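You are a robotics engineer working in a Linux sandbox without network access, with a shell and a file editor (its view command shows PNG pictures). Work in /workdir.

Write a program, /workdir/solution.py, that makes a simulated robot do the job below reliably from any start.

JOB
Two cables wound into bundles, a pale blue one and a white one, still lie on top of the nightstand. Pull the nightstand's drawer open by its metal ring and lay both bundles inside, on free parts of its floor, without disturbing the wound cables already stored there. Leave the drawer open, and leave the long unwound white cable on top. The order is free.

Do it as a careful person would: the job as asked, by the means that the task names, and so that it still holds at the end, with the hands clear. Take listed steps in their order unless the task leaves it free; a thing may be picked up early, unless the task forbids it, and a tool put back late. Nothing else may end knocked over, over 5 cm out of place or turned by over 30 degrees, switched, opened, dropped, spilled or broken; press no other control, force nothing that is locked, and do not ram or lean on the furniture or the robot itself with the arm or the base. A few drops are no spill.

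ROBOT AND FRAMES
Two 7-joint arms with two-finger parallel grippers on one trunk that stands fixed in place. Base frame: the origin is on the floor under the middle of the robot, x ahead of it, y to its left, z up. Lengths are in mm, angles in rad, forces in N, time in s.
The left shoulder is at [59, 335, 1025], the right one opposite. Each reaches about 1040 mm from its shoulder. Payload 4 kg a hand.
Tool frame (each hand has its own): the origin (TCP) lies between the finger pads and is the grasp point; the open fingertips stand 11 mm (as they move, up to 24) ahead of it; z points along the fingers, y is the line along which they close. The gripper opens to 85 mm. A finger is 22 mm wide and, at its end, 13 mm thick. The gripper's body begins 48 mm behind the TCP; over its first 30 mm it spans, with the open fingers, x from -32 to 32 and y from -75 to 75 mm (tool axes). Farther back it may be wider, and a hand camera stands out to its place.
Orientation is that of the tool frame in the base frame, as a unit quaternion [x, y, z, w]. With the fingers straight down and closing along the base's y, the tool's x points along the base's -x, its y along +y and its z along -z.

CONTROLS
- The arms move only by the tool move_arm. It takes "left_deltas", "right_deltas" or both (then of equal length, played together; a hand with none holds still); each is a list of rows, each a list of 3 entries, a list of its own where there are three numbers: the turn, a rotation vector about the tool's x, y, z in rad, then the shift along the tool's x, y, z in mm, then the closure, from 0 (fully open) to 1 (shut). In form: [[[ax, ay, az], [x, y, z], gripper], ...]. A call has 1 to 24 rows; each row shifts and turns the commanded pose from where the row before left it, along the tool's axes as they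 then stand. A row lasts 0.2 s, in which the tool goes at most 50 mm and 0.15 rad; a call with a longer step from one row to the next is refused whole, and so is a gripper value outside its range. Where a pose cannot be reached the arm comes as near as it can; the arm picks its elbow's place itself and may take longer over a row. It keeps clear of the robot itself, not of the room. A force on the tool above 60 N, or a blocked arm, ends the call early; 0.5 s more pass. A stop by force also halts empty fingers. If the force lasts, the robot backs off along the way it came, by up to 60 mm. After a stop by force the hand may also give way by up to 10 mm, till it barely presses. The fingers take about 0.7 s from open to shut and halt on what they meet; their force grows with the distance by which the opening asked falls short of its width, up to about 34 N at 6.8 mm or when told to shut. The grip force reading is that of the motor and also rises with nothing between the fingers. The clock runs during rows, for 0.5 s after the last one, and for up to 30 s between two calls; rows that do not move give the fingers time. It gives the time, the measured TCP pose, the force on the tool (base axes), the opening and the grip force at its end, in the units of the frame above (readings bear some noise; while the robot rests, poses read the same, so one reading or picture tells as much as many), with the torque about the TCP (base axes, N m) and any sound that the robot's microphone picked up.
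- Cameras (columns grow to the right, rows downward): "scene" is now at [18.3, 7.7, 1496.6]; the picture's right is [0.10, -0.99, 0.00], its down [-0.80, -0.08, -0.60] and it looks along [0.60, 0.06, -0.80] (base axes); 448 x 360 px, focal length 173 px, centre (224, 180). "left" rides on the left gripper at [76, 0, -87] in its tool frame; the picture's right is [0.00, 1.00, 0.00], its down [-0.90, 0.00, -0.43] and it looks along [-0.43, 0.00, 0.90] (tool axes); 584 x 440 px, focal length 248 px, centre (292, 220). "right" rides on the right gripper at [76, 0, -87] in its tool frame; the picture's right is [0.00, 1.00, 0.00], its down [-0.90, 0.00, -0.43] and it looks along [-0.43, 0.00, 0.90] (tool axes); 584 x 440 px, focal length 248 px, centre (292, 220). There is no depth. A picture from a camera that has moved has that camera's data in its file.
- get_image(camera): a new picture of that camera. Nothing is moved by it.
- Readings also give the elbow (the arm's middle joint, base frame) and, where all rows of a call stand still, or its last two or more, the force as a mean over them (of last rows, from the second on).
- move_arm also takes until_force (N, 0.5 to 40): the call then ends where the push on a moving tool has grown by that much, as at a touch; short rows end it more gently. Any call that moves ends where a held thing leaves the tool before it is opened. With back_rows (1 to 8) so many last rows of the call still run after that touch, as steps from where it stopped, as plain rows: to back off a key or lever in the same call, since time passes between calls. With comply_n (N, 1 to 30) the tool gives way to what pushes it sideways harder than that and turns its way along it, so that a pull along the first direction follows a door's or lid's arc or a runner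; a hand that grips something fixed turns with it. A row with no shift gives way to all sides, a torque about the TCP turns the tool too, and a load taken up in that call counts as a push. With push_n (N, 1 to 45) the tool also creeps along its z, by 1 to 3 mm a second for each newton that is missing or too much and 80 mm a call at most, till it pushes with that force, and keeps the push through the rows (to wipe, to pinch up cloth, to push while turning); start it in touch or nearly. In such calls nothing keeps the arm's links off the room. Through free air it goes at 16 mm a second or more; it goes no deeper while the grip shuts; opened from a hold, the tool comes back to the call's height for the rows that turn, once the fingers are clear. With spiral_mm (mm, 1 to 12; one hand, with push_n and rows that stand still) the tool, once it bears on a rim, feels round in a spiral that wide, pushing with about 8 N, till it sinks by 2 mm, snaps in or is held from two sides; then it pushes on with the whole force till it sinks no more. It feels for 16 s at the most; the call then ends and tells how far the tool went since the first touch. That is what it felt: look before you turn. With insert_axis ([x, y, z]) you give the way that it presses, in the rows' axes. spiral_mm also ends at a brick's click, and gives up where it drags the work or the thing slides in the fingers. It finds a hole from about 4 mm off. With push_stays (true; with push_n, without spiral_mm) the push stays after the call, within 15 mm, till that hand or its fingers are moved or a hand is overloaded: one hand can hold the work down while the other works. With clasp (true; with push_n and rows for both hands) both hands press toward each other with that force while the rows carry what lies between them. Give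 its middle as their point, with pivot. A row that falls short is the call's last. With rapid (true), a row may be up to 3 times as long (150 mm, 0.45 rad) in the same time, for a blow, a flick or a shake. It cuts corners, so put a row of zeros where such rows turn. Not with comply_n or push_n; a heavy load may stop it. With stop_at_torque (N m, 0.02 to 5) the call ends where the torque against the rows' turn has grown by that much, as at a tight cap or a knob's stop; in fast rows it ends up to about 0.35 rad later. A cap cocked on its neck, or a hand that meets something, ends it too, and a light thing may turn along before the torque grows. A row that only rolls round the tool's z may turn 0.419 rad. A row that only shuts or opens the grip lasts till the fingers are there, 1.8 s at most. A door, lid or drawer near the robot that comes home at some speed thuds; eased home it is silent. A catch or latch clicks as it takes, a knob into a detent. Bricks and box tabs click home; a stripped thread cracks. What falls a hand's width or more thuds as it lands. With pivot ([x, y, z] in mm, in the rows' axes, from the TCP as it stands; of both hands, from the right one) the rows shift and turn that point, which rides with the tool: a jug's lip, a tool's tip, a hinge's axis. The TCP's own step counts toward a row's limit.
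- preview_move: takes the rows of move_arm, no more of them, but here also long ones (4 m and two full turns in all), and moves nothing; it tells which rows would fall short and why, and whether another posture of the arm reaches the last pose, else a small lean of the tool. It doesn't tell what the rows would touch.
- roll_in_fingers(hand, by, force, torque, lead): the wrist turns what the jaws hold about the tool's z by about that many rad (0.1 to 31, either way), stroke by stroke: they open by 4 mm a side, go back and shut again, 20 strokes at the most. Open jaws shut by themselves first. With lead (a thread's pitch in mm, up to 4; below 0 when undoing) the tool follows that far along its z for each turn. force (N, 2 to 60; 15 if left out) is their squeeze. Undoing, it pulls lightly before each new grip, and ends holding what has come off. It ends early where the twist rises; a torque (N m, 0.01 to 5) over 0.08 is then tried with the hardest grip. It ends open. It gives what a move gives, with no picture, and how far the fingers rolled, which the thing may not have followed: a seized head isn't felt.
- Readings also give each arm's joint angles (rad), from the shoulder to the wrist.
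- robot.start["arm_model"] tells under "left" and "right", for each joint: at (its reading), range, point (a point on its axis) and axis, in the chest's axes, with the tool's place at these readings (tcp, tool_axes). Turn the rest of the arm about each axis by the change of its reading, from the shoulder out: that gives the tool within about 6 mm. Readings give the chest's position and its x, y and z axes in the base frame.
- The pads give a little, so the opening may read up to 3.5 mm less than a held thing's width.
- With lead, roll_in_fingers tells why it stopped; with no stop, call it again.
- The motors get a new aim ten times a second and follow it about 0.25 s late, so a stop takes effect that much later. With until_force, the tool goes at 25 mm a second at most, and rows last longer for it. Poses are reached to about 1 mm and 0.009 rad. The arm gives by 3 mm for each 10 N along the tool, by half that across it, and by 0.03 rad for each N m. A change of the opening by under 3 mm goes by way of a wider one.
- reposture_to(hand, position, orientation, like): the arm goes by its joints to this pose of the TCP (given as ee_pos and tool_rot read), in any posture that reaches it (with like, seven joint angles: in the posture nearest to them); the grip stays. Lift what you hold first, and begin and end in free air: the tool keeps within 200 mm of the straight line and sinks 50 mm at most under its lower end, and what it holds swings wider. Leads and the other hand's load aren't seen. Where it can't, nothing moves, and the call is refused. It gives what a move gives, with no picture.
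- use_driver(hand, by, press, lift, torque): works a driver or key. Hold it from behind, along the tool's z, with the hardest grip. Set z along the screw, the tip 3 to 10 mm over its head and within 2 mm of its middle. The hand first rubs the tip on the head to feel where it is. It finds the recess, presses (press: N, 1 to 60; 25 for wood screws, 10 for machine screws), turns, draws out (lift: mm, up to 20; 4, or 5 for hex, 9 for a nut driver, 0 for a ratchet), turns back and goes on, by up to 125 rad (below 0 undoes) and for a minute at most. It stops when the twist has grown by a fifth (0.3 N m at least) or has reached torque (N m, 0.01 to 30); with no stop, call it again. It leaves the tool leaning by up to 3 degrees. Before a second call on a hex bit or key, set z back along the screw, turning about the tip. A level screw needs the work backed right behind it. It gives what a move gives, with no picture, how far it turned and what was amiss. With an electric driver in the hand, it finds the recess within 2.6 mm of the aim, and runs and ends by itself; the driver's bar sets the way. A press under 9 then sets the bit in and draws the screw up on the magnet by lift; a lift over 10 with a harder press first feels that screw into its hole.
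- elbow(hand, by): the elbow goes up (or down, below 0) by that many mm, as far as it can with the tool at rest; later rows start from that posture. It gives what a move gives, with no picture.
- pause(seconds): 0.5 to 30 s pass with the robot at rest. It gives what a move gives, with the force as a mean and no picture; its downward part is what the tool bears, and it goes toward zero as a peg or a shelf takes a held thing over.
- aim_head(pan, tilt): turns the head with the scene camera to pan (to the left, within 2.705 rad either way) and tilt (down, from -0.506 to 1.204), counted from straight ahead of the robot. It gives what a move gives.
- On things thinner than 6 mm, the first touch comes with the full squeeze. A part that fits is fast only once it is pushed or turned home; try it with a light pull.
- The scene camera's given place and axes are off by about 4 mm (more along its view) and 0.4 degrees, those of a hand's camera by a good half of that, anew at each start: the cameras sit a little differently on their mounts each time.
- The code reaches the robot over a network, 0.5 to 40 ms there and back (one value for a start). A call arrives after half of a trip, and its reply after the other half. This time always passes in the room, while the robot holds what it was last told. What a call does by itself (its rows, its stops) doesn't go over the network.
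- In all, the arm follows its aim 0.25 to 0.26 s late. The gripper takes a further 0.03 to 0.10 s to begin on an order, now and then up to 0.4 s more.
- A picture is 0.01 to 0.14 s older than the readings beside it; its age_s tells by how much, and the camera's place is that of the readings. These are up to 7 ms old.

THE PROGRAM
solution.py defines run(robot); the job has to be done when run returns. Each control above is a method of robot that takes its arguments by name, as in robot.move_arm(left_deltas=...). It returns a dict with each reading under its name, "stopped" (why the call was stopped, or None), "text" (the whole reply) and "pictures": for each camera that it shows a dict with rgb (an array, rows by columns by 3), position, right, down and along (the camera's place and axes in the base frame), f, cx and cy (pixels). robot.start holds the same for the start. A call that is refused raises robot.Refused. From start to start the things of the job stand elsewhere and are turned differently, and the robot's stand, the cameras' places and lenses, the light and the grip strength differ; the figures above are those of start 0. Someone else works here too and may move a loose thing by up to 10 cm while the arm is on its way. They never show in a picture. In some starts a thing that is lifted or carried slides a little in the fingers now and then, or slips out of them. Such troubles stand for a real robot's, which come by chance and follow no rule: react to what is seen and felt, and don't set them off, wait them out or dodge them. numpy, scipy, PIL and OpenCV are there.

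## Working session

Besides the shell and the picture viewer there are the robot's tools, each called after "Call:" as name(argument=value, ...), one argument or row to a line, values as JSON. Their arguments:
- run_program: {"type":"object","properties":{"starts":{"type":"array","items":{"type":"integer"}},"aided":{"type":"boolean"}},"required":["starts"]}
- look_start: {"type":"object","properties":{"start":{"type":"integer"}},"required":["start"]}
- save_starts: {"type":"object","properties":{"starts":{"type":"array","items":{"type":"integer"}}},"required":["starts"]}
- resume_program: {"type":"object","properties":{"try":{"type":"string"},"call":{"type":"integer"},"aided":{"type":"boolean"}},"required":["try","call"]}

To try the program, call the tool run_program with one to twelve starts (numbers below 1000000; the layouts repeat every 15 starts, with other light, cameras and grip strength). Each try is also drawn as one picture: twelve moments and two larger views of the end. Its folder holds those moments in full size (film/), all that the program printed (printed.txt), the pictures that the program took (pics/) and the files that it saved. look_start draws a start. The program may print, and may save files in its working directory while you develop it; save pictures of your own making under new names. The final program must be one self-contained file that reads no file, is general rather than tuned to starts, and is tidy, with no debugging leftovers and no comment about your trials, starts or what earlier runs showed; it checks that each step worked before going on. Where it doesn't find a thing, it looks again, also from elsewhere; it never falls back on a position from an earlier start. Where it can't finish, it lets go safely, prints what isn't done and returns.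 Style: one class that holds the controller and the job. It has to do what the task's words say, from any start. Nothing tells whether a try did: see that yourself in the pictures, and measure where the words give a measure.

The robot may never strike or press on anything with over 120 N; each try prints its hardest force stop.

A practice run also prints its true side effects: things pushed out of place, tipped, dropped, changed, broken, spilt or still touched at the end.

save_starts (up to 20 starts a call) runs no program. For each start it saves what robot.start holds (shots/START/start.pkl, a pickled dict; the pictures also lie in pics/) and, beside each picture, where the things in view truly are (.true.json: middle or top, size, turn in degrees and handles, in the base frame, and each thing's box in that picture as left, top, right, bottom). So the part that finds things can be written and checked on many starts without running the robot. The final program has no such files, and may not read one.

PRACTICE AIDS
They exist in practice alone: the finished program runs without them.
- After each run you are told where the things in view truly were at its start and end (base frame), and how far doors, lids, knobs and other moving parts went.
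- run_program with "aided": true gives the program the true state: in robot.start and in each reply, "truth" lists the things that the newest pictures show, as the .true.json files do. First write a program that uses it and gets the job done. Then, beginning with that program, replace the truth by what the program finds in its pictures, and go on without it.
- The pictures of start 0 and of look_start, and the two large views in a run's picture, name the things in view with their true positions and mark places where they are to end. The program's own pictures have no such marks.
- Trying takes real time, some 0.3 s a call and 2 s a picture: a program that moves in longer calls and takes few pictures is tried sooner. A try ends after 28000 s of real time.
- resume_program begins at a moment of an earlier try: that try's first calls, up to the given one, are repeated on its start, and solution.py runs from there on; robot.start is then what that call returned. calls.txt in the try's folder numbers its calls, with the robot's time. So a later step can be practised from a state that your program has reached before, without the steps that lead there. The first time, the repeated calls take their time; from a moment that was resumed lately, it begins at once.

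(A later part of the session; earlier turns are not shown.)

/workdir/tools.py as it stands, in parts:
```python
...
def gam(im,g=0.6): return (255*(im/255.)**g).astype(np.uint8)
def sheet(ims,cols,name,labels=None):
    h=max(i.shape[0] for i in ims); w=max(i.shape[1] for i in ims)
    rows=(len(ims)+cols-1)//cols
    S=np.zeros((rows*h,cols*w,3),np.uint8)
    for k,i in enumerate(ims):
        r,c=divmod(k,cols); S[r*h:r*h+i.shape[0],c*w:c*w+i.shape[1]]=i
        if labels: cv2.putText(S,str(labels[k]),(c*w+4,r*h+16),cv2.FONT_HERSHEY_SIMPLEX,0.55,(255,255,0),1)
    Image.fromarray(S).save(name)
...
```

Call:
run_program(
  starts=[312,313,314,4815,9271,15002,27348,40009,63155,88896,123457,500003],
)

```text
start 312: the program ran to its end; ended at 146 s after 76 calls; force stops 0; side effects: none; picture: runs/029_start312/film.png
truly, at the start (base frame, mm): nightstand drawer middle [950.0, -50.0, 419.0], slid to 0.0 (shut 0.0, open 300.0); wound cable middle [805.0, 157.0, 529.0], turned -174.0 degrees; wound cable middle [815.0, -126.0, 534.0], turned -136.0 degrees; small plug middle [868.0, -47.0, 523.0], turned 123.0 degrees; nightstand drawer ring middle [758.0, -50.0, 435.0], turned to 0.0 degrees (shut 0.0, open 100.0)
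truly, at the end (base frame, mm): nightstand drawer middle [667.0, -50.0, 419.0], slid to 282.6 (shut 0.0, open 300.0); wound cable middle [617.0, 83.0, 399.0], turned -170.0 degrees; nightstand drawer top [647.0, -50.0, 390.0], turned -90.0 degrees; wound cable middle [598.0, -63.0, 404.0], turned -91.0 degrees; handset middle [614.0, -627.0, 606.0], turned -90.0 degrees; star key middle [573.0, -684.0, 585.0], slid to -0.0 (shut 0.0, open 2.0); handset cord middle [372.0, -683.0, 559.0]; seven key middle [597.0, -684.0, 585.0], slid to -0.0 (shut 0.0, open 2.0)
truly, parts that move: nightstand drawer slides from 0 (shut) to 300 (open) mm: 0 at the start, 0 to 282.6 on the way, 282.6 at the end; nightstand drawer ring turns from 0 (shut) to 100 (open) degrees: 0 at the start, 0 to 55.7 on the way, -0 at the end; room light switch turns from -4 (shut) to 4 (open) degrees: 4.5 at the start, 4.5 to 4.5 on the way, 4.5 at the end; hall light switch turns from -4 (shut) to 4 (open) degrees: 4.5 at the start, 4.5 to 4.5 on the way, 4.5 at the end; please clean switch turns from -4 (shut) to 4 (open) degrees: -4.5 at the start, -4.5 to -4.5 on the way, -4.5 at the end; do not disturb switch turns from -4 (shut) to 4 (open) degrees: -4.5 at the start, -4.5 to -4.5 on the way, -4.5 at the end; star key slides from 0 (shut) to 2 (open) mm: -0 at the start, -0 to -0 on the way, -0 at the end; seven key slides from 0 (shut) to 2 (open) mm: -0 at the start, -0 to -0 on the way, -0 at the end
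The drawer is open by 286 mm.
A bundle is laid in the drawer.
A bundle is laid in the drawer.
Done: both bundles lie in the open drawer.

start 313: the program ran to its end; ended at 132 s after 77 calls; force stops 0; side effects: none; picture: runs/029_start313/film.png
truly, at the start (base frame, mm): nightstand drawer middle [850.0, 51.0, 419.0], slid to 0.0 (shut 0.0, open 300.0); wound cable middle [697.0, 169.0, 529.0], turned -10.0 degrees; wound cable middle [714.0, -28.0, 534.0], turned -123.0 degrees; nightstand drawer ring middle [658.0, 51.0, 435.0], turned to 0.0 degrees (shut 0.0, open 100.0); small plug middle [768.0, 54.0, 523.0], turned 123.0 degrees; handset middle [514.0, -527.0, 606.0], turned -90.0 degrees
truly, at the end (base frame, mm): nightstand drawer middle [567.0, 51.0, 419.0], slid to 283.1 (shut 0.0, open 300.0); wound cable middle [477.0, 182.0, 399.0], turned -45.0 degrees; nightstand drawer top [547.0, 51.0, 390.0], turned -90.0 degrees; wound cable middle [569.0, 168.0, 404.0], turned -136.0 degrees; handset middle [514.0, -527.0, 606.0], turned -90.0 degrees; star key middle [473.0, -584.0, 585.0], slid to -0.0 (shut 0.0, open 2.0); seven key middle [497.0, -584.0, 585.0], slid to -0.0 (shut 0.0, open 2.0); four key middle [521.0, -584.0, 585.0], slid to -0.0 (shut 0.0, open 2.0); telephone middle [515.0, -575.0, 571.0], turned -90.0 degrees; one key middle [545.0, -584.0, 585.0], slid to -0.0 (shut 0.0, open 2.0); zero key middle [473.0, -606.0, 585.0], slid to -0.0 (shut 0.0, open 2.0); eight key middle [497.0, -606.0, 585.0], slid to -0.0 (shut 0.0, open 2.0); five key middle [521.0, -606.0, 585.0], slid to -0.0 (shut 0.0, open 2.0); two key middle [545.0, -606.0, 585.0], slid to -0.0 (shut 0.0, open 2.0); hash key middle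 [473.0, -628.0, 585.0], slid to -0.0 (shut 0.0, open 2.0); nine key middle [497.0, -628.0, 585.0], slid to -0.0 (shut 0.0, open 2.0)
truly, parts that move: nightstand drawer slides from 0 (shut) to 300 (open) mm: 0 at the start, 0 to 283.1 on the way, 283.1 at the end; nightstand drawer ring turns from 0 (shut) to 100 (open) degrees: 0 at the start, 0 to 58 on the way, 0.2 at the end; room light switch turns from -4 (shut) to 4 (open) degrees: 4.5 at the start, 4.5 to 4.5 on the way, 4.5 at the end; hall light switch turns from -4 (shut) to 4 (open) degrees: 4.5 at the start, 4.5 to 4.5 on the way, 4.5 at the end; window bed lamp switch turns from -4 (shut) to 4 (open) degrees: -4.5 at the start, -4.5 to -4.5 on the way, -4.5 at the end; please clean switch turns from -4 (shut) to 4 (open) degrees: -4.5 at the start, -4.5 to -4.5 on the way, -4.5 at the end; night light switch turns from -4 (shut) to 4 (open) degrees: -4.5 at the start, -4.5 to -4.5 on the way, -4.5 at the end; do not disturb switch turns from -4 (shut) to 4 (open) degrees: -4.5 at the start, -4.5 to -4.5 on the way, -4.5 at the end
The drawer is open by 286 mm.
A bundle is laid in the drawer.
A bundle is laid in the drawer.
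Done: both bundles lie in the open drawer.

start 314: the program ran to its end; ended at 133 s after 76 calls; force stops 0; side effects: none; picture: runs/029_start314/film.png
truly, at the start (base frame, mm): nightstand drawer middle [671.0, 601.0, 419.0], slid to 0.0 (shut 0.0, open 300.0); wound cable middle [500.0, 577.0, 529.0], turned -160.0 degrees; wound cable middle [673.0, 508.0, 534.0], turned -148.0 degrees; small plug middle [611.0, 546.0, 523.0], turned 168.0 degrees; charging cable middle [721.0, 692.0, 523.0]; nightstand drawer ring middle [536.0, 466.0, 435.0], turned to 0.0 degrees (shut 0.0, open 100.0); wide plug middle [788.0, 531.0, 524.0], turned -126.0 degrees; handset middle [842.0, -45.0, 606.0], turned -45.0 degrees
truly, at the end (base frame, mm): nightstand drawer middle [469.0, 399.0, 419.0], slid to 285.5 (shut 0.0, open 300.0); wound cable middle [313.0, 422.0, 399.0], turned 168.0 degrees; nightstand drawer top [455.0, 385.0, 390.0], turned -45.0 degrees; wound cable middle [363.0, 516.0, 404.0], turned 153.0 degrees; handset cord middle [711.0, -255.0, 559.0]; small plug middle [611.0, 546.0, 523.0], turned 168.0 degrees; nightstand drawer ring middle [334.0, 264.0, 435.0], turned to 0.3 degrees (shut 0.0, open 100.0); wound cable middle [506.0, 422.0, 400.0], turned -45.0 degrees
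truly, parts that move: nightstand drawer slides from 0 (shut) to 300 (open) mm: 0 at the start, 0 to 285.5 on the way, 285.5 at the end; nightstand drawer ring turns from 0 (shut) to 100 (open) degrees: 0 at the start, 0 to 52.5 on the way, 0.3 at the end
The drawer is open by 288 mm.
A bundle is laid in the drawer.
A bundle is laid in the drawer.
Done: both bundles lie in the open drawer.

start 4815: the program ran to its end; ended at 145 s after 82 calls; force stops 0; side effects: none; picture: runs/029_start4815/film.png
truly, at the start (base frame, mm): nightstand drawer middle [950.0, 51.0, 419.0], slid to 0.0 (shut 0.0, open 300.0); wound cable middle [833.0, 158.0, 529.0], turned -129.0 degrees; wound cable middle [853.0, -48.0, 534.0], turned 176.0 degrees
truly, at the end (base frame, mm): nightstand drawer middle [667.0, 51.0, 419.0], slid to 283.3 (shut 0.0, open 300.0); wound cable middle [631.0, 160.0, 399.0], turned -144.0 degrees; nightstand drawer top [647.0, 51.0, 390.0], turned -90.0 degrees; wound cable middle [592.0, 48.0, 404.0], turned -82.0 degrees; handset middle [614.0, -527.0, 606.0], turned -90.0 degrees; star key middle [573.0, -584.0, 585.0], slid to -0.0 (shut 0.0, open 2.0); handset cord middle [372.0, -583.0, 559.0]; seven key middle [597.0, -584.0, 585.0], slid to -0.0 (shut 0.0, open 2.0); zero key middle [573.0, -606.0, 585.0], slid to -0.0 (shut 0.0, open 2.0); four key middle [621.0, -584.0, 585.0], slid to -0.0 (shut 0.0, open 2.0); eight key middle [597.0, -606.0, 585.0], slid to -0.0 (shut 0.0, open 2.0); telephone middle [615.0, -575.0, 571.0], turned -90.0 degrees; hash key middle [573.0, -628.0, 585.0], slid to -0.0 (shut 0.0, open 2.0); one key middle [645.0, -584.0, 585.0], slid to -0.0 (shut 0.0, open 2.0); five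 key middle [621.0, -606.0, 585.0], slid to -0.0 (shut 0.0, open 2.0); nine key middle [597.0, -628.0, 585.0], slid to -0.0 (shut 0.0, open 2.0)
truly, parts that move: nightstand drawer slides from 0 (shut) to 300 (open) mm: 0 at the start, 0 to 283.3 on the way, 283.3 at the end; one key slides from 0 (shut) to 2 (open) mm: -0 at the start, -0 to -0 on the way, -0 at the end; room light switch turns from -4 (shut) to 4 (open) degrees: 4.5 at the start, 4.5 to 4.5 on the way, 4.5 at the end; hall light switch turns from -4 (shut) to 4 (open) degrees: 4.5 at the start, 4.5 to 4.5 on the way, 4.5 at the end; nightstand drawer ring turns from 0 (shut) to 100 (open) degrees: 0 at the start, 0 to 55.9 on the way, 0.2 at the end; please clean switch turns from -4 (shut) to 4 (open) degrees: -4.5 at the start, -4.5 to -4.5 on the way, -4.5 at the end; do not disturb switch turns from -4 (shut) to 4 (open) degrees: -4.5 at the start, -4.5 to -4.5 on the way, -4.5 at the end; star key slides from 0 (shut) to 2 (open) mm: -0 at the start, -0 to -0 on the way, -0 at the end
The drawer is open by 286 mm.
A bundle is laid in the drawer.
A bundle is laid in the drawer.
Done: both bundles lie in the open drawer.

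start 9271: the program ran to its end; ended at 134 s after 75 calls; force stops 0; side effects: none; picture: runs/029_start9271/film.png
truly, at the start (base frame, mm): nightstand drawer middle [900.0, 50.0, 419.0], slid to 0.0 (shut 0.0, open 300.0); wound cable middle [778.0, 248.0, 529.0], turned 92.0 degrees; wound cable middle [789.0, -46.0, 534.0], turned 65.0 degrees; handset middle [564.0, -527.0, 606.0], turned -90.0 degrees; nightstand drawer ring middle [708.0, 50.0, 435.0], turned to 0.0 degrees (shut 0.0, open 100.0)
truly, at the end (base frame, mm): nightstand drawer middle [617.0, 50.0, 419.0], slid to 283.0 (shut 0.0, open 300.0); wound cable middle [549.0, 180.0, 399.0], turned 92.0 degrees; nightstand drawer top [597.0, 50.0, 390.0], turned -90.0 degrees; wound cable middle [633.0, 150.0, 404.0], turned 50.0 degrees; handset middle [564.0, -527.0, 606.0], turned -90.0 degrees; star key middle [523.0, -584.0, 585.0], slid to -0.0 (shut 0.0, open 2.0); seven key middle [547.0, -584.0, 585.0], slid to -0.0 (shut 0.0, open 2.0); four key middle [571.0, -584.0, 585.0], slid to -0.0 (shut 0.0, open 2.0); zero key middle [523.0, -606.0, 585.0], slid to -0.0 (shut 0.0, open 2.0); telephone middle [565.0, -575.0, 571.0], turned -90.0 degrees; eight key middle [547.0, -606.0, 585.0], slid to -0.0 (shut 0.0, open 2.0); one key middle [595.0, -584.0, 585.0], slid to -0.0 (shut 0.0, open 2.0); five key middle [571.0, -606.0, 585.0], slid to -0.0 (shut 0.0, open 2.0); handset cord middle [322.0, -583.0, 559.0]; hash key middle [523.0, -628.0, 585.0], slid to -0.0 (shut 0.0, open 2.0); nine key middle [547.0, -628.0, 585.0], slid to -0.0 (shut 0.0, open 2.0)
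truly, parts that move: nightstand drawer slides from 0 (shut) to 300 (open) mm: 0 at the start, 0 to 283 on the way, 283 at the end; nightstand drawer ring turns from 0 (shut) to 100 (open) degrees: 0 at the start, 0 to 57.4 on the way, 0 at the end; room light switch turns from -4 (shut) to 4 (open) degrees: 4.5 at the start, 4.5 to 4.5 on the way, 4.5 at the end; hall light switch turns from -4 (shut) to 4 (open) degrees: 4.5 at the start, 4.5 to 4.5 on the way, 4.5 at the end; wall bed lamp switch turns from -4 (shut) to 4 (open) degrees: -4.5 at the start, -4.5 to -4.5 on the way, -4.5 at the end; window bed lamp switch turns from -4 (shut) to 4 (open) degrees: -4.5 at the start, -4.5 to -4.5 on the way, -4.5 at the end; please clean switch turns from -4 (shut) to 4 (open) degrees: -4.5 at the start, -4.5 to -4.5 on the way, -4.5 at the end; night light switch turns from -4 (shut) to 4 (open) degrees: -4.5 at the start, -4.5 to -4.5 on the way, -4.5 at the end
The drawer is open by 286 mm.
A bundle is laid in the drawer.
A bundle is laid in the drawer.
Done: both bundles lie in the open drawer.

start 15002: the program ran to its end; ended at 136 s after 76 calls; force stops 0; side effects: none; picture: runs/029_start15002/film.png
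truly, at the start (base frame, mm): nightstand drawer middle [900.0, 0.0, 419.0], slid to 0.0 (shut 0.0, open 300.0); wound cable middle [775.0, 217.0, 529.0], turned 53.0 degrees; wound cable middle [766.0, -91.0, 534.0], turned -67.0 degrees; nightstand drawer ring middle [708.0, 0.0, 435.0], turned to 0.0 degrees (shut 0.0, open 100.0); small plug middle [818.0, 3.0, 523.0], turned 123.0 degrees; handset middle [564.0, -577.0, 606.0], turned -90.0 degrees
truly, at the end (base frame, mm): nightstand drawer middle [618.0, 0.0, 419.0], slid to 281.7 (shut 0.0, open 300.0); wound cable middle [539.0, 118.0, 399.0], turned 43.0 degrees; nightstand drawer top [598.0, 0.0, 390.0], turned -90.0 degrees; wound cable middle [556.0, 2.0, 404.0], turned -32.0 degrees; handset middle [564.0, -577.0, 606.0], turned -90.0 degrees; star key middle [523.0, -634.0, 585.0], slid to -0.0 (shut 0.0, open 2.0); seven key middle [547.0, -634.0, 585.0], slid to -0.0 (shut 0.0, open 2.0); four key middle [571.0, -634.0, 585.0], slid to -0.0 (shut 0.0, open 2.0); telephone middle [565.0, -625.0, 571.0], turned -90.0 degrees; zero key middle [523.0, -656.0, 585.0], slid to -0.0 (shut 0.0, open 2.0); one key middle [595.0, -634.0, 585.0], slid to -0.0 (shut 0.0, open 2.0); eight key middle [547.0, -656.0, 585.0], slid to -0.0 (shut 0.0, open 2.0); handset cord middle [322.0, -633.0, 559.0]; five key middle [571.0, -656.0, 585.0], slid to -0.0 (shut 0.0, open 2.0); hash key middle [523.0, -678.0, 585.0], slid to -0.0 (shut 0.0, open 2.0); two key middle [595.0, -656.0, 585.0], slid to -0.0 (shut 0.0, open 2.0)
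truly, parts that move: nightstand drawer slides from 0 (shut) to 300 (open) mm: 0 at the start, 0 to 281.7 on the way, 281.7 at the end; nightstand drawer ring turns from 0 (shut) to 100 (open) degrees: 0 at the start, 0 to 62 on the way, 0.2 at the end; room light switch turns from -4 (shut) to 4 (open) degrees: 4.5 at the start, 4.5 to 4.5 on the way, 4.5 at the end; hall light switch turns from -4 (shut) to 4 (open) degrees: 4.5 at the start, 4.5 to 4.5 on the way, 4.5 at the end; please clean switch turns from -4 (shut) to 4 (open) degrees: -4.5 at the start, -4.5 to -4.5 on the way, -4.5 at the end; do not disturb switch turns from -4 (shut) to 4 (open) degrees: -4.5 at the start, -4.5 to -4.5 on the way, -4.5 at the end; star key slides from 0 (shut) to 2 (open) mm: -0 at the start, -0 to -0 on the way, -0 at the end; seven key slides from 0 (shut) to 2 (open) mm: -0 at the start, -0 to -0 on the way, -0 at the end
The drawer is open by 286 mm.
A bundle is laid in the drawer.
A bundle is laid in the drawer.
Done: both bundles lie in the open drawer.

start 27348: the program ran to its end; ended at 138 s after 79 calls; force stops 0; side effects: none; picture: runs/029_start27348/film.png
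truly, at the start (base frame, mm): nightstand drawer middle [900.0, -50.0, 419.0], slid to 0.0 (shut 0.0, open 300.0); wound cable middle [751.0, 171.0, 529.0], turned -116.0 degrees; wound cable middle [855.0, -143.0, 534.0], turned -35.0 degrees; handset middle [564.0, -627.0, 606.0], turned -90.0 degrees; nightstand drawer ring middle [708.0, -50.0, 435.0], turned to 0.0 degrees (shut 0.0, open 100.0); small plug middle [818.0, -47.0, 523.0], turned 123.0 degrees
truly, at the end (base frame, mm): nightstand drawer middle [619.0, -50.0, 419.0], slid to 281.1 (shut 0.0, open 300.0); wound cable middle [538.0, 77.0, 399.0], turned -101.0 degrees; nightstand drawer top [599.0, -50.0, 390.0], turned -90.0 degrees; wound cable middle [639.0, 64.0, 404.0], turned -20.0 degrees; handset middle [564.0, -627.0, 606.0], turned -90.0 degrees; star key middle [523.0, -684.0, 585.0], slid to -0.0 (shut 0.0, open 2.0); seven key middle [547.0, -684.0, 585.0], slid to -0.0 (shut 0.0, open 2.0); four key middle [571.0, -684.0, 585.0], slid to -0.0 (shut 0.0, open 2.0); telephone middle [565.0, -675.0, 571.0], turned -90.0 degrees; zero key middle [523.0, -706.0, 585.0], slid to -0.0 (shut 0.0, open 2.0); one key middle [595.0, -684.0, 585.0], slid to -0.0 (shut 0.0, open 2.0); eight key middle [547.0, -706.0, 585.0], slid to -0.0 (shut 0.0, open 2.0); handset cord middle [322.0, -683.0, 559.0]; five key middle [571.0, -706.0, 585.0], slid to -0.0 (shut 0.0, open 2.0)
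truly, parts that move: nightstand drawer slides from 0 (shut) to 300 (open) mm: 0 at the start, 0 to 281.1 on the way, 281.1 at the end; nightstand drawer ring turns from 0 (shut) to 100 (open) degrees: 0 at the start, 0 to 60.1 on the way, -0 at the end; room light switch turns from -4 (shut) to 4 (open) degrees: 4.5 at the start, 4.5 to 4.5 on the way, 4.5 at the end; hall light switch turns from -4 (shut) to 4 (open) degrees: 4.5 at the start, 4.5 to 4.5 on the way, 4.5 at the end; please clean switch turns from -4 (shut) to 4 (open) degrees: -4.5 at the start, -4.5 to -4.5 on the way, -4.5 at the end; do not disturb switch turns from -4 (shut) to 4 (open) degrees: -4.5 at the start, -4.5 to -4.5 on the way, -4.5 at the end; star key slides from 0 (shut) to 2 (open) mm: -0 at the start, -0 to -0 on the way, -0 at the end; seven key slides from 0 (shut) to 2 (open) mm: -0 at the start, -0 to -0 on the way, -0 at the end
The drawer is open by 283 mm.
A bundle is laid in the drawer.
A bundle is laid in the drawer.
Done: both bundles lie in the open drawer.

start 40009: the program ran to its end; ended at 145 s after 78 calls; force stops 0; side effects: none; picture: runs/029_start40009/film.png
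truly, at the start (base frame, mm): nightstand drawer middle [900.0, 0.0, 419.0], slid to 0.0 (shut 0.0, open 300.0); wound cable middle [772.0, 77.0, 529.0], turned -156.0 degrees; wound cable middle [834.0, -105.0, 534.0], turned -68.0 degrees
truly, at the end (base frame, mm): nightstand drawer middle [619.0, 0.0, 419.0], slid to 280.5 (shut 0.0, open 300.0); wound cable middle [571.0, 141.0, 399.0], turned -152.0 degrees; nightstand drawer top [599.0, 0.0, 390.0], turned -90.0 degrees; wound cable middle [553.0, 14.0, 404.0], turned -20.0 degrees; handset middle [564.0, -577.0, 606.0], turned -90.0 degrees; star key middle [523.0, -634.0, 585.0], slid to -0.0 (shut 0.0, open 2.0); seven key middle [547.0, -634.0, 585.0], slid to -0.0 (shut 0.0, open 2.0); four key middle [571.0, -634.0, 585.0], slid to -0.0 (shut 0.0, open 2.0); telephone middle [565.0, -625.0, 571.0], turned -90.0 degrees; zero key middle [523.0, -656.0, 585.0], slid to -0.0 (shut 0.0, open 2.0); one key middle [595.0, -634.0, 585.0], slid to -0.0 (shut 0.0, open 2.0); eight key middle [547.0, -656.0, 585.0], slid to -0.0 (shut 0.0, open 2.0); handset cord middle [322.0, -633.0, 559.0]; five key middle [571.0, -656.0, 585.0], slid to -0.0 (shut 0.0, open 2.0); hash key middle [523.0, -678.0, 585.0], slid to -0.0 (shut 0.0, open 2.0); two key middle [595.0, -656.0, 585.0], slid to -0.0 (shut 0.0, open 2.0)
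truly, parts that move: nightstand drawer slides from 0 (shut) to 300 (open) mm: 0 at the start, 0 to 280.5 on the way, 280.5 at the end; nightstand drawer ring turns from 0 (shut) to 100 (open) degrees: 0 at the start, 0 to 59.2 on the way, 0.3 at the end; room light switch turns from -4 (shut) to 4 (open) degrees: 4.5 at the start, 4.5 to 4.5 on the way, 4.5 at the end; wall bed lamp switch turns from -4 (shut) to 4 (open) degrees: -4.5 at the start, -4.5 to -4.5 on the way, -4.5 at the end; hall light switch turns from -4 (shut) to 4 (open) degrees: 4.5 at the start, 4.5 to 4.5 on the way, 4.5 at the end; window bed lamp switch turns from -4 (shut) to 4 (open) degrees: -4.5 at the start, -4.5 to -4.5 on the way, -4.5 at the end; night light switch turns from -4 (shut) to 4 (open) degrees: -4.5 at the start, -4.5 to -4.5 on the way, -4.5 at the end; please clean switch turns from -4 (shut) to 4 (open) degrees: -4.5 at the start, -4.5 to -4.5 on the way, -4.5 at the end
The drawer is open by 286 mm.
A bundle is laid in the drawer.
A bundle is laid in the drawer.
Done: both bundles lie in the open drawer.

start 63155: the program ran to its end; ended at 144 s after 78 calls; force stops 0; side effects: none; picture: runs/029_start63155/film.png
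truly, at the start (base frame, mm): nightstand drawer middle [900.0, 0.0, 419.0], slid to 0.0 (shut 0.0, open 300.0); wound cable middle [748.0, 122.0, 529.0], turned -63.0 degrees; wound cable middle [803.0, -93.0, 534.0], turned 78.0 degrees; handset middle [564.0, -577.0, 606.0], turned -90.0 degrees; nightstand drawer ring middle [708.0, 0.0, 435.0], turned to 0.0 degrees (shut 0.0, open 100.0); wide plug middle [933.0, -132.0, 524.0], turned -171.0 degrees; telephone middle [565.0, -625.0, 571.0], turned -90.0 degrees
truly, at the end (base frame, mm): nightstand drawer middle [619.0, 0.0, 419.0], slid to 280.5 (shut 0.0, open 300.0); wound cable middle [541.0, 129.0, 399.0], turned -77.0 degrees; nightstand drawer top [600.0, 0.0, 390.0], turned -90.0 degrees; wound cable middle [639.0, 112.0, 404.0], turned 96.0 degrees; handset middle [564.0, -577.0, 606.0], turned -90.0 degrees; star key middle [523.0, -634.0, 585.0], slid to -0.0 (shut 0.0, open 2.0); seven key middle [547.0, -634.0, 585.0], slid to -0.0 (shut 0.0, open 2.0); four key middle [571.0, -634.0, 585.0], slid to -0.0 (shut 0.0, open 2.0); zero key middle [523.0, -656.0, 585.0], slid to -0.0 (shut 0.0, open 2.0); telephone middle [565.0, -625.0, 571.0], turned -90.0 degrees; one key middle [595.0, -634.0, 585.0], slid to -0.0 (shut 0.0, open 2.0); eight key middle [547.0, -656.0, 585.0], slid to -0.0 (shut 0.0, open 2.0); handset cord middle [322.0, -633.0, 559.0]; five key middle [571.0, -656.0, 585.0], slid to -0.0 (shut 0.0, open 2.0); hash key middle [523.0, -678.0, 585.0], slid to -0.0 (shut 0.0, open 2.0); two key middle [595.0, -656.0, 585.0], slid to -0.0 (shut 0.0, open 2.0)
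truly, parts that move: nightstand drawer slides from 0 (shut) to 300 (open) mm: 0 at the start, 0 to 280.5 on the way, 280.5 at the end; nightstand drawer ring turns from 0 (shut) to 100 (open) degrees: 0 at the start, 0 to 62.5 on the way, 0.3 at the end; room light switch turns from -4 (shut) to 4 (open) degrees: 4.5 at the start, 4.5 to 4.5 on the way, 4.5 at the end; wall bed lamp switch turns from -4 (shut) to 4 (open) degrees: -4.5 at the start, -4.5 to -4.5 on the way, -4.5 at the end; hall light switch turns from -4 (shut) to 4 (open) degrees: 4.5 at the start, 4.5 to 4.5 on the way, 4.5 at the end; window bed lamp switch turns from -4 (shut) to 4 (open) degrees: -4.5 at the start, -4.5 to -4.5 on the way, -4.5 at the end; night light switch turns from -4 (shut) to 4 (open) degrees: -4.5 at the start, -4.5 to -4.5 on the way, -4.5 at the end; please clean switch turns from -4 (shut) to 4 (open) degrees: -4.5 at the start, -4.5 to -4.5 on the way, -4.5 at the end
The drawer is open by 285 mm.
A bundle is laid in the drawer.
A bundle is laid in the drawer.
Done: both bundles lie in the open drawer.

start 88896: the program ran to its end; ended at 138 s after 75 calls; force stops 0; side effects: none; picture: runs/029_start88896/film.png
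truly, at the start (base frame, mm): nightstand drawer middle [850.0, 50.0, 419.0], slid to 0.0 (shut 0.0, open 300.0); wound cable middle [724.0, 252.0, 529.0], turned -85.0 degrees; wound cable middle [735.0, -47.0, 534.0], turned -143.0 degrees; small plug middle [768.0, 53.0, 523.0], turned 123.0 degrees; handset middle [514.0, -527.0, 606.0], turned -90.0 degrees; nightstand drawer ring middle [658.0, 50.0, 435.0], turned to 0.0 degrees (shut 0.0, open 100.0)
truly, at the end (base frame, mm): nightstand drawer middle [567.0, 50.0, 419.0], slid to 282.6 (shut 0.0, open 300.0); wound cable middle [472.0, 184.0, 399.0], turned -89.0 degrees; nightstand drawer top [547.0, 50.0, 390.0], turned -90.0 degrees; wound cable middle [561.0, 169.0, 404.0], turned -126.0 degrees; handset middle [514.0, -527.0, 606.0], turned -90.0 degrees; star key middle [473.0, -584.0, 585.0], slid to -0.0 (shut 0.0, open 2.0); seven key middle [497.0, -584.0, 585.0], slid to -0.0 (shut 0.0, open 2.0); four key middle [521.0, -584.0, 585.0], slid to -0.0 (shut 0.0, open 2.0); telephone middle [515.0, -575.0, 571.0], turned -90.0 degrees; one key middle [545.0, -584.0, 585.0], slid to -0.0 (shut 0.0, open 2.0); zero key middle [473.0, -606.0, 585.0], slid to -0.0 (shut 0.0, open 2.0); eight key middle [497.0, -606.0, 585.0], slid to -0.0 (shut 0.0, open 2.0); five key middle [521.0, -606.0, 585.0], slid to -0.0 (shut 0.0, open 2.0); two key middle [545.0, -606.0, 585.0], slid to -0.0 (shut 0.0, open 2.0); hash key middle [473.0, -628.0, 585.0], slid to -0.0 (shut 0.0, open 2.0); nine key middle [497.0, -628.0, 585.0], slid to -0.0 (shut 0.0, open 2.0)
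truly, parts that move: nightstand drawer slides from 0 (shut) to 300 (open) mm: 0 at the start, 0 to 282.6 on the way, 282.6 at the end; nightstand drawer ring turns from 0 (shut) to 100 (open) degrees: 0 at the start, 0 to 60.2 on the way, 0 at the end; room light switch turns from -4 (shut) to 4 (open) degrees: 4.5 at the start, 4.5 to 4.5 on the way, 4.5 at the end; hall light switch turns from -4 (shut) to 4 (open) degrees: 4.5 at the start, 4.5 to 4.5 on the way, 4.5 at the end; please clean switch turns from -4 (shut) to 4 (open) degrees: -4.5 at the start, -4.5 to -4.5 on the way, -4.5 at the end; do not disturb switch turns from -4 (shut) to 4 (open) degrees: -4.5 at the start, -4.5 to -4.5 on the way, -4.5 at the end; star key slides from 0 (shut) to 2 (open) mm: -0 at the start, -0 to -0 on the way, -0 at the end; seven key slides from 0 (shut) to 2 (open) mm: -0 at the start, -0 to -0 on the way, -0 at the end
The drawer is open by 285 mm.
A bundle is laid in the drawer.
A bundle is laid in the drawer.
Done: both bundles lie in the open drawer.

start 123457: the program ran to its end; ended at 138 s after 76 calls; force stops 0; side effects: none; picture: runs/029_start123457/film.png
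truly, at the start (base frame, mm): nightstand drawer middle [900.0, -50.0, 419.0], slid to 0.0 (shut 0.0, open 300.0); wound cable middle [740.0, 14.0, 529.0], turned -97.0 degrees; wound cable middle [761.0, -126.0, 534.0], turned -124.0 degrees; small plug middle [818.0, -47.0, 523.0], turned 123.0 degrees; nightstand drawer ring middle [708.0, -50.0, 435.0], turned to 0.0 degrees (shut 0.0, open 100.0); handset middle [564.0, -627.0, 606.0], turned -90.0 degrees; wide plug middle [933.0, -182.0, 524.0], turned -171.0 degrees
truly, at the end (base frame, mm): nightstand drawer middle [617.0, -50.0, 419.0], slid to 282.9 (shut 0.0, open 300.0); wound cable middle [553.0, 71.0, 399.0], turned -95.0 degrees; nightstand drawer top [597.0, -50.0, 390.0], turned -90.0 degrees; wound cable middle [561.0, -44.0, 404.0], turned -126.0 degrees; handset middle [564.0, -627.0, 606.0], turned -90.0 degrees; star key middle [523.0, -684.0, 585.0], slid to -0.0 (shut 0.0, open 2.0); seven key middle [547.0, -684.0, 585.0], slid to -0.0 (shut 0.0, open 2.0); four key middle [571.0, -684.0, 585.0], slid to -0.0 (shut 0.0, open 2.0); telephone middle [565.0, -675.0, 571.0], turned -90.0 degrees; zero key middle [523.0, -706.0, 585.0], slid to -0.0 (shut 0.0, open 2.0); one key middle [595.0, -684.0, 585.0], slid to -0.0 (shut 0.0, open 2.0); eight key middle [547.0, -706.0, 585.0], slid to -0.0 (shut 0.0, open 2.0); handset cord middle [322.0, -683.0, 559.0]
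truly, parts that move: nightstand drawer slides from 0 (shut) to 300 (open) mm: 0 at the start, 0 to 282.9 on the way, 282.9 at the end; nightstand drawer ring turns from 0 (shut) to 100 (open) degrees: 0 at the start, 0 to 56.3 on the way, -0 at the end; room light switch turns from -4 (shut) to 4 (open) degrees: 4.5 at the start, 4.5 to 4.5 on the way, 4.5 at the end; wall bed lamp switch turns from -4 (shut) to 4 (open) degrees: -4.5 at the start, -4.5 to -4.5 on the way, -4.5 at the end; hall light switch turns from -4 (shut) to 4 (open) degrees: 4.5 at the start, 4.5 to 4.5 on the way, 4.5 at the end; window bed lamp switch turns from -4 (shut) to 4 (open) degrees: -4.5 at the start, -4.5 to -4.5 on the way, -4.5 at the end; night light switch turns from -4 (shut) to 4 (open) degrees: -4.5 at the start, -4.5 to -4.5 on the way, -4.5 at the end; please clean switch turns from -4 (shut) to 4 (open) degrees: -4.5 at the start, -4.5 to -4.5 on the way, -4.5 at the end
The drawer is open by 286 mm.
A bundle is laid in the drawer.
A bundle is laid in the drawer.
Done: both bundles lie in the open drawer.

start 500003: the program ran to its end; ended at 147 s after 83 calls; force stops 0; side effects: none; picture: runs/029_start500003/film.png
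truly, at the start (base frame, mm): nightstand drawer middle [850.0, 0.0, 419.0], slid to 0.0 (shut 0.0, open 300.0); wound cable middle [707.0, 234.0, 529.0], turned -37.0 degrees; wound cable middle [767.0, -57.0, 534.0], turned -1.0 degrees; nightstand drawer ring middle [658.0, 0.0, 435.0], turned to 0.0 degrees (shut 0.0, open 100.0); handset middle [514.0, -577.0, 606.0], turned -90.0 degrees; wide plug middle [883.0, -132.0, 524.0], turned -171.0 degrees
truly, at the end (base frame, mm): nightstand drawer middle [566.0, 0.0, 419.0], slid to 283.3 (shut 0.0, open 300.0); wound cable middle [465.0, 136.0, 399.0], turned -73.0 degrees; nightstand drawer top [547.0, 0.0, 390.0], turned -90.0 degrees; wound cable middle [576.0, 122.0, 404.0], turned -1.0 degrees; handset middle [514.0, -577.0, 606.0], turned -90.0 degrees; star key middle [473.0, -634.0, 585.0], slid to -0.0 (shut 0.0, open 2.0); seven key middle [497.0, -634.0, 585.0], slid to -0.0 (shut 0.0, open 2.0); four key middle [521.0, -634.0, 585.0], slid to -0.0 (shut 0.0, open 2.0); telephone middle [515.0, -625.0, 571.0], turned -90.0 degrees; one key middle [545.0, -634.0, 585.0], slid to -0.0 (shut 0.0, open 2.0); zero key middle [473.0, -656.0, 585.0], slid to -0.0 (shut 0.0, open 2.0); eight key middle [497.0, -656.0, 585.0], slid to -0.0 (shut 0.0, open 2.0); five key middle [521.0, -656.0, 585.0], slid to -0.0 (shut 0.0, open 2.0); two key middle [545.0, -656.0, 585.0], slid to -0.0 (shut 0.0, open 2.0); hash key middle [473.0, -678.0, 585.0], slid to -0.0 (shut 0.0, open 2.0); nine key middle [497.0, -678.0, 585.0], slid to -0.0 (shut 0.0, open 2.0)
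truly, parts that move: nightstand drawer slides from 0 (shut) to 300 (open) mm: 0 at the start, 0 to 283.4 on the way, 283.3 at the end; nightstand drawer ring turns from 0 (shut) to 100 (open) degrees: 0 at the start, 0 to 54.5 on the way, 0.4 at the end; hall light switch turns from -4 (shut) to 4 (open) degrees: 4.5 at the start, 4.5 to 4.5 on the way, 4.5 at the end; please clean switch turns from -4 (shut) to 4 (open) degrees: -4.5 at the start, -4.5 to -4.5 on the way, -4.5 at the end; do not disturb switch turns from -4 (shut) to 4 (open) degrees: -4.5 at the start, -4.5 to -4.5 on the way, -4.5 at the end; star key slides from 0 (shut) to 2 (open) mm: -0 at the start, -0 to -0 on the way, -0 at the end; seven key slides from 0 (shut) to 2 (open) mm: -0 at the start, -0 to -0 on the way, -0 at the end; four key slides from 0 (shut) to 2 (open) mm: -0 at the start, -0 to -0 on the way, -0 at the end
The drawer is open by 289 mm.
A bundle is laid in the drawer.
A bundle is laid in the drawer.
Done: both bundles lie in the open drawer.
```

Call:
run_program(
  starts=[700014,810010,999986],
)

```text
start 700014: the program ran to its end; ended at 142 s after 79 calls; force stops 0; side effects: none; picture: runs/030_start700014/film.png
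truly, at the start (base frame, mm): nightstand drawer middle [850.0, -49.0, 419.0], slid to 0.0 (shut 0.0, open 300.0); wound cable middle [729.0, 65.0, 529.0], turned -112.0 degrees; wound cable middle [724.0, -151.0, 534.0], turned -69.0 degrees; handset middle [514.0, -627.0, 606.0], turned -90.0 degrees; small plug middle [768.0, -46.0, 523.0], turned 123.0 degrees; nightstand drawer ring middle [658.0, -49.0, 435.0], turned to 0.0 degrees (shut 0.0, open 100.0); telephone middle [515.0, -675.0, 571.0], turned -90.0 degrees
truly, at the end (base frame, mm): nightstand drawer middle [566.0, -49.0, 419.0], slid to 283.6 (shut 0.0, open 300.0); wound cable middle [501.0, 75.0, 399.0], turned -100.0 degrees; nightstand drawer top [546.0, -49.0, 390.0], turned -90.0 degrees; wound cable middle [509.0, -51.0, 404.0], turned -51.0 degrees; handset middle [514.0, -627.0, 606.0], turned -90.0 degrees; star key middle [473.0, -684.0, 585.0], slid to -0.0 (shut 0.0, open 2.0); seven key middle [497.0, -684.0, 585.0], slid to -0.0 (shut 0.0, open 2.0); four key middle [521.0, -684.0, 585.0], slid to -0.0 (shut 0.0, open 2.0); telephone middle [515.0, -675.0, 571.0], turned -90.0 degrees; one key middle [545.0, -684.0, 585.0], slid to -0.0 (shut 0.0, open 2.0); zero key middle [473.0, -706.0, 585.0], slid to -0.0 (shut 0.0, open 2.0); eight key middle [497.0, -706.0, 585.0], slid to -0.0 (shut 0.0, open 2.0); five key middle [521.0, -706.0, 585.0], slid to -0.0 (shut 0.0, open 2.0); two key middle [545.0, -706.0, 585.0], slid to -0.0 (shut 0.0, open 2.0)
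truly, parts that move: nightstand drawer slides from 0 (shut) to 300 (open) mm: 0 at the start, 0 to 283.6 on the way, 283.6 at the end; nightstand drawer ring turns from 0 (shut) to 100 (open) degrees: 0 at the start, 0 to 59.4 on the way, -0 at the end; room light switch turns from -4 (shut) to 4 (open) degrees: 4.5 at the start, 4.5 to 4.5 on the way, 4.5 at the end; wall bed lamp switch turns from -4 (shut) to 4 (open) degrees: -4.5 at the start, -4.5 to -4.5 on the way, -4.5 at the end; hall light switch turns from -4 (shut) to 4 (open) degrees: 4.5 at the start, 4.5 to 4.5 on the way, 4.5 at the end; window bed lamp switch turns from -4 (shut) to 4 (open) degrees: -4.5 at the start, -4.5 to -4.5 on the way, -4.5 at the end; night light switch turns from -4 (shut) to 4 (open) degrees: -4.5 at the start, -4.5 to -4.5 on the way, -4.5 at the end; please clean switch turns from -4 (shut) to 4 (open) degrees: -4.5 at the start, -4.5 to -4.5 on the way, -4.5 at the end
The drawer is open by 285 mm.
A bundle is laid in the drawer.
A bundle is laid in the drawer.
Done: both bundles lie in the open drawer.

start 810010: the program ran to its end; ended at 147 s after 78 calls; force stops 0; side effects: none; picture: runs/030_start810010/film.png
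truly, at the start (base frame, mm): nightstand drawer middle [850.0, 0.0, 419.0], slid to 0.0 (shut 0.0, open 300.0); wound cable middle [707.0, 148.0, 529.0], turned 134.0 degrees; wound cable middle [798.0, -89.0, 534.0], turned -71.0 degrees; handset middle [514.0, -577.0, 606.0], turned -90.0 degrees; nightstand drawer ring middle [658.0, 0.0, 435.0], turned to 0.0 degrees (shut 0.0, open 100.0)
truly, at the end (base frame, mm): nightstand drawer middle [569.0, 0.0, 419.0], slid to 280.9 (shut 0.0, open 300.0); wound cable middle [491.0, 123.0, 399.0], turned 105.0 degrees; nightstand drawer top [549.0, 0.0, 390.0], turned -90.0 degrees; wound cable middle [592.0, 139.0, 404.0], turned -56.0 degrees; handset middle [514.0, -577.0, 606.0], turned -90.0 degrees; star key middle [473.0, -634.0, 585.0], slid to -0.0 (shut 0.0, open 2.0); seven key middle [497.0, -634.0, 585.0], slid to -0.0 (shut 0.0, open 2.0); four key middle [521.0, -634.0, 585.0], slid to -0.0 (shut 0.0, open 2.0); telephone middle [515.0, -625.0, 571.0], turned -90.0 degrees; one key middle [545.0, -634.0, 585.0], slid to -0.0 (shut 0.0, open 2.0); zero key middle [473.0, -656.0, 585.0], slid to -0.0 (shut 0.0, open 2.0); eight key middle [497.0, -656.0, 585.0], slid to -0.0 (shut 0.0, open 2.0); five key middle [521.0, -656.0, 585.0], slid to -0.0 (shut 0.0, open 2.0); two key middle [545.0, -656.0, 585.0], slid to -0.0 (shut 0.0, open 2.0); hash key middle [473.0, -678.0, 585.0], slid to -0.0 (shut 0.0, open 2.0); nine key middle [497.0, -678.0, 585.0], slid to -0.0 (shut 0.0, open 2.0)
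truly, parts that move: nightstand drawer slides from 0 (shut) to 300 (open) mm: 0 at the start, 0 to 280.9 on the way, 280.9 at the end; nightstand drawer ring turns from 0 (shut) to 100 (open) degrees: 0 at the start, 0 to 53.6 on the way, 0.5 at the end; room light switch turns from -4 (shut) to 4 (open) degrees: 4.5 at the start, 4.5 to 4.5 on the way, 4.5 at the end; please clean switch turns from -4 (shut) to 4 (open) degrees: -4.5 at the start, -4.5 to -4.5 on the way, -4.5 at the end; do not disturb switch turns from -4 (shut) to 4 (open) degrees: -4.5 at the start, -4.5 to -4.5 on the way, -4.5 at the end; star key slides from 0 (shut) to 2 (open) mm: -0 at the start, -0 to -0 on the way, -0 at the end; seven key slides from 0 (shut) to 2 (open) mm: -0 at the start, -0 to -0 on the way, -0 at the end; four key slides from 0 (shut) to 2 (open) mm: -0 at the start, -0 to -0 on the way, -0 at the end
The drawer is open by 286 mm.
A bundle is laid in the drawer.
A bundle is laid in the drawer.
Done: both bundles lie in the open drawer.

start 999986: the program ran to its end; ended at 138 s after 76 calls; force stops 0; side effects: none; picture: runs/030_start999986/film.png
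truly, at the start (base frame, mm): nightstand drawer middle [850.0, 50.0, 419.0], slid to 0.0 (shut 0.0, open 300.0); wound cable middle [733.0, 281.0, 529.0], turned -152.0 degrees; wound cable middle [829.0, -5.0, 534.0], turned -3.0 degrees; small plug middle [768.0, 53.0, 523.0], turned 123.0 degrees; nightstand drawer ring middle [658.0, 50.0, 435.0], turned to 0.0 degrees (shut 0.0, open 100.0); wide plug middle [883.0, -82.0, 524.0], turned -171.0 degrees; handset middle [514.0, -527.0, 606.0], turned -90.0 degrees
truly, at the end (base frame, mm): nightstand drawer middle [568.0, 50.0, 419.0], slid to 281.5 (shut 0.0, open 300.0); wound cable middle [509.0, 219.0, 399.0], turned -152.0 degrees; nightstand drawer top [549.0, 50.0, 390.0], turned -90.0 degrees; wound cable middle [595.0, 151.0, 404.0], turned -16.0 degrees; handset middle [514.0, -527.0, 606.0], turned -90.0 degrees; star key middle [473.0, -584.0, 585.0], slid to -0.0 (shut 0.0, open 2.0); seven key middle [497.0, -584.0, 585.0], slid to -0.0 (shut 0.0, open 2.0); four key middle [521.0, -584.0, 585.0], slid to -0.0 (shut 0.0, open 2.0); telephone middle [515.0, -575.0, 571.0], turned -90.0 degrees; one key middle [545.0, -584.0, 585.0], slid to -0.0 (shut 0.0, open 2.0); zero key middle [473.0, -606.0, 585.0], slid to -0.0 (shut 0.0, open 2.0); eight key middle [497.0, -606.0, 585.0], slid to -0.0 (shut 0.0, open 2.0); five key middle [521.0, -606.0, 585.0], slid to -0.0 (shut 0.0, open 2.0); two key middle [545.0, -606.0, 585.0], slid to -0.0 (shut 0.0, open 2.0); hash key middle [473.0, -628.0, 585.0], slid to -0.0 (shut 0.0, open 2.0); nine key middle [497.0, -628.0, 585.0], slid to -0.0 (shut 0.0, open 2.0)
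truly, parts that move: nightstand drawer slides from 0 (shut) to 300 (open) mm: 0 at the start, 0 to 281.5 on the way, 281.5 at the end; nightstand drawer ring turns from 0 (shut) to 100 (open) degrees: 0 at the start, 0 to 57 on the way, 0.3 at the end; room light switch turns from -4 (shut) to 4 (open) degrees: 4.5 at the start, 4.5 to 4.5 on the way, 4.5 at the end; hall light switch turns from -4 (shut) to 4 (open) degrees: 4.5 at the start, 4.5 to 4.5 on the way, 4.5 at the end; wall bed lamp switch turns from -4 (shut) to 4 (open) degrees: -4.5 at the start, -4.5 to -4.5 on the way, -4.5 at the end; window bed lamp switch turns from -4 (shut) to 4 (open) degrees: -4.5 at the start, -4.5 to -4.5 on the way, -4.5 at the end; please clean switch turns from -4 (shut) to 4 (open) degrees: -4.5 at the start, -4.5 to -4.5 on the way, -4.5 at the end; do not disturb switch turns from -4 (shut) to 4 (open) degrees: -4.5 at the start, -4.5 to -4.5 on the way, -4.5 at the end
The drawer is open by 285 mm.
A bundle is laid in the drawer.
A bundle is laid in the drawer.
Done: both bundles lie in the open drawer.
```

```bash
cd /workdir && python - <<'E'
from tools import *
ims=[];lab=[]
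for d in sorted(glob.glob('runs/029_*')+glob.glob('runs/030_*')):
    P=sorted(f for f in glob.glob(d+'/pics/*.png') if 'scene' not in f)
    a,b=[gam(np.array(Image.open(f).convert('RGB')),.75) for f in P[-2:]]
    im=np.vstack([b[:250,62:522],a[:250,62:522]])
    ims.append(cv2.resize(im,None,fx=.68,fy=.68,interpolation=cv2.INTER_AREA)); lab.append(d.split('start')[1])
    c=open(d+'/calls.txt').read(); print(lab[-1],c.count('get_image'),end='; ')
sheet(ims,5,'v/a.png',lab)
E
cmp job.py solution.py && cmp solution.py runs/029_start312/solution.py && echo same
```

```text
123457 12; 15002 12; 27348 12; 312 12; 313 12; 314 12; 40009 12; 4815 12; 500003 13; 63155 12; 88896 12; 9271 12; 700014 13; 810010 12; 999986 12; same
```

View /workdir/v/a.png

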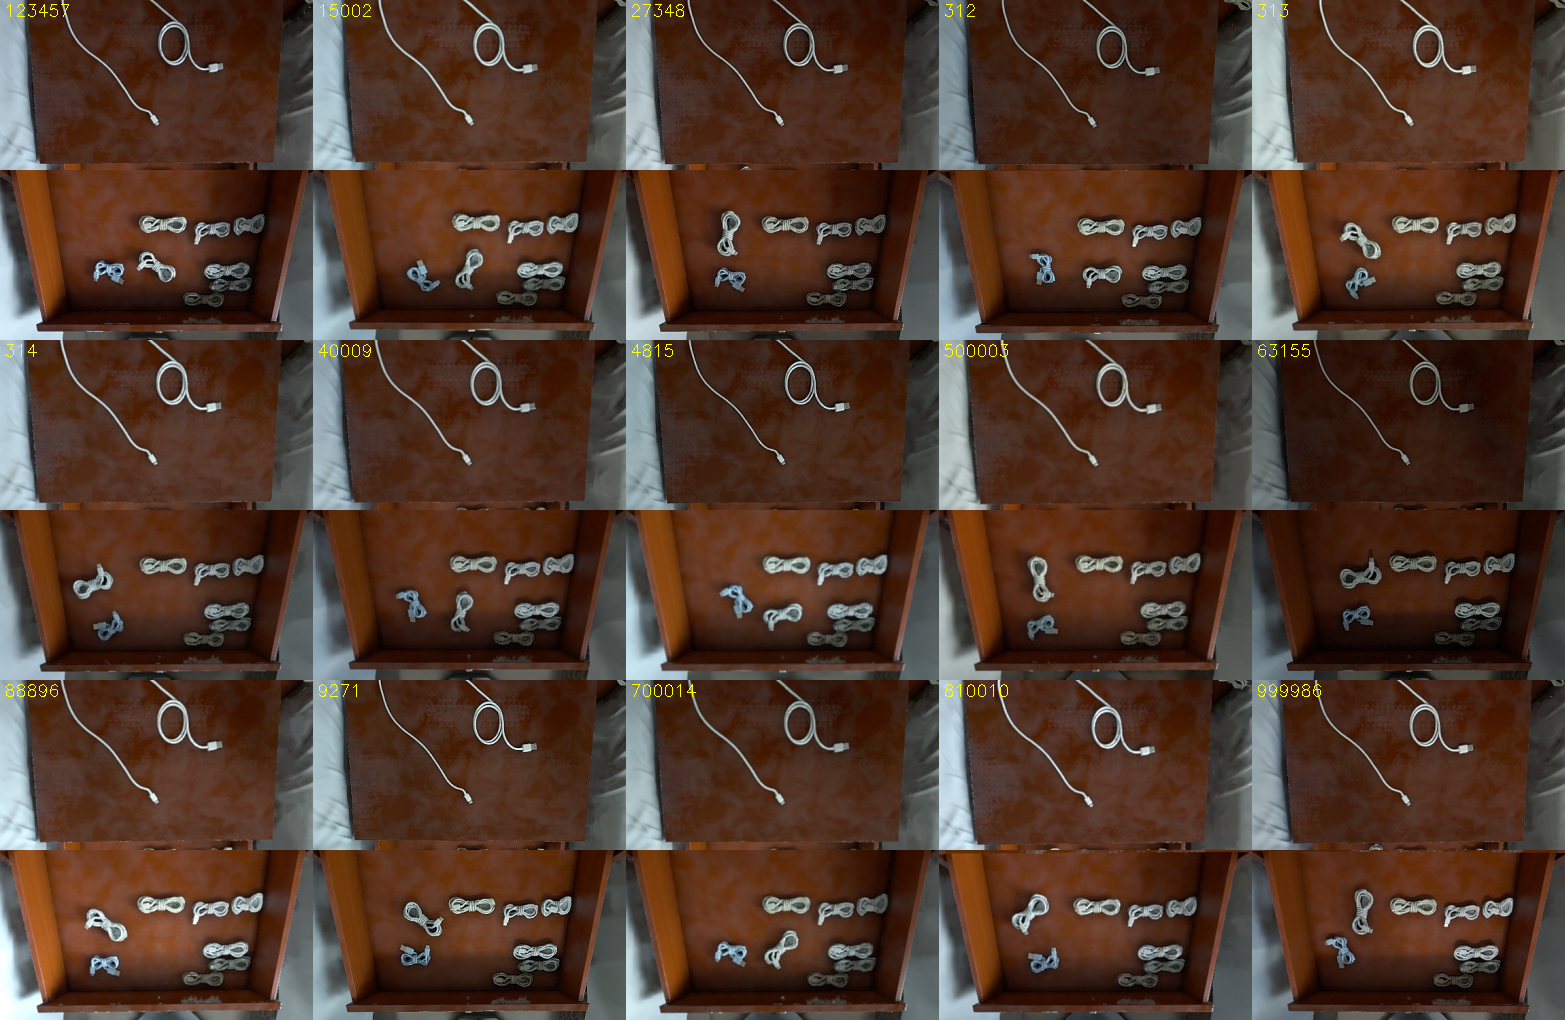

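```bash
cd /workdir && cmp solution.py job.py && echo identical && python3 -m py_compile solution.py && echo compiles && wc -l solution.py && grep -n "^class \|^def \|^import \|^from " solution.py; grep -n "open(\|pickle\|truth\|imwrite\|np.load\|np.save" solution.py || echo "no file access or truth use"
```

```text
identical
compiles
882 solution.py
7:from functools import lru_cache
8:from itertools import product
9:from types import SimpleNamespace
11:import cv2
12:import numpy as np
13:from scipy import ndimage
14:from scipy.spatial import cKDTree
15:from scipy.spatial.transform import Rotation
42:class DrawerJob:
881:def run(robot):
no file access or truth use
```

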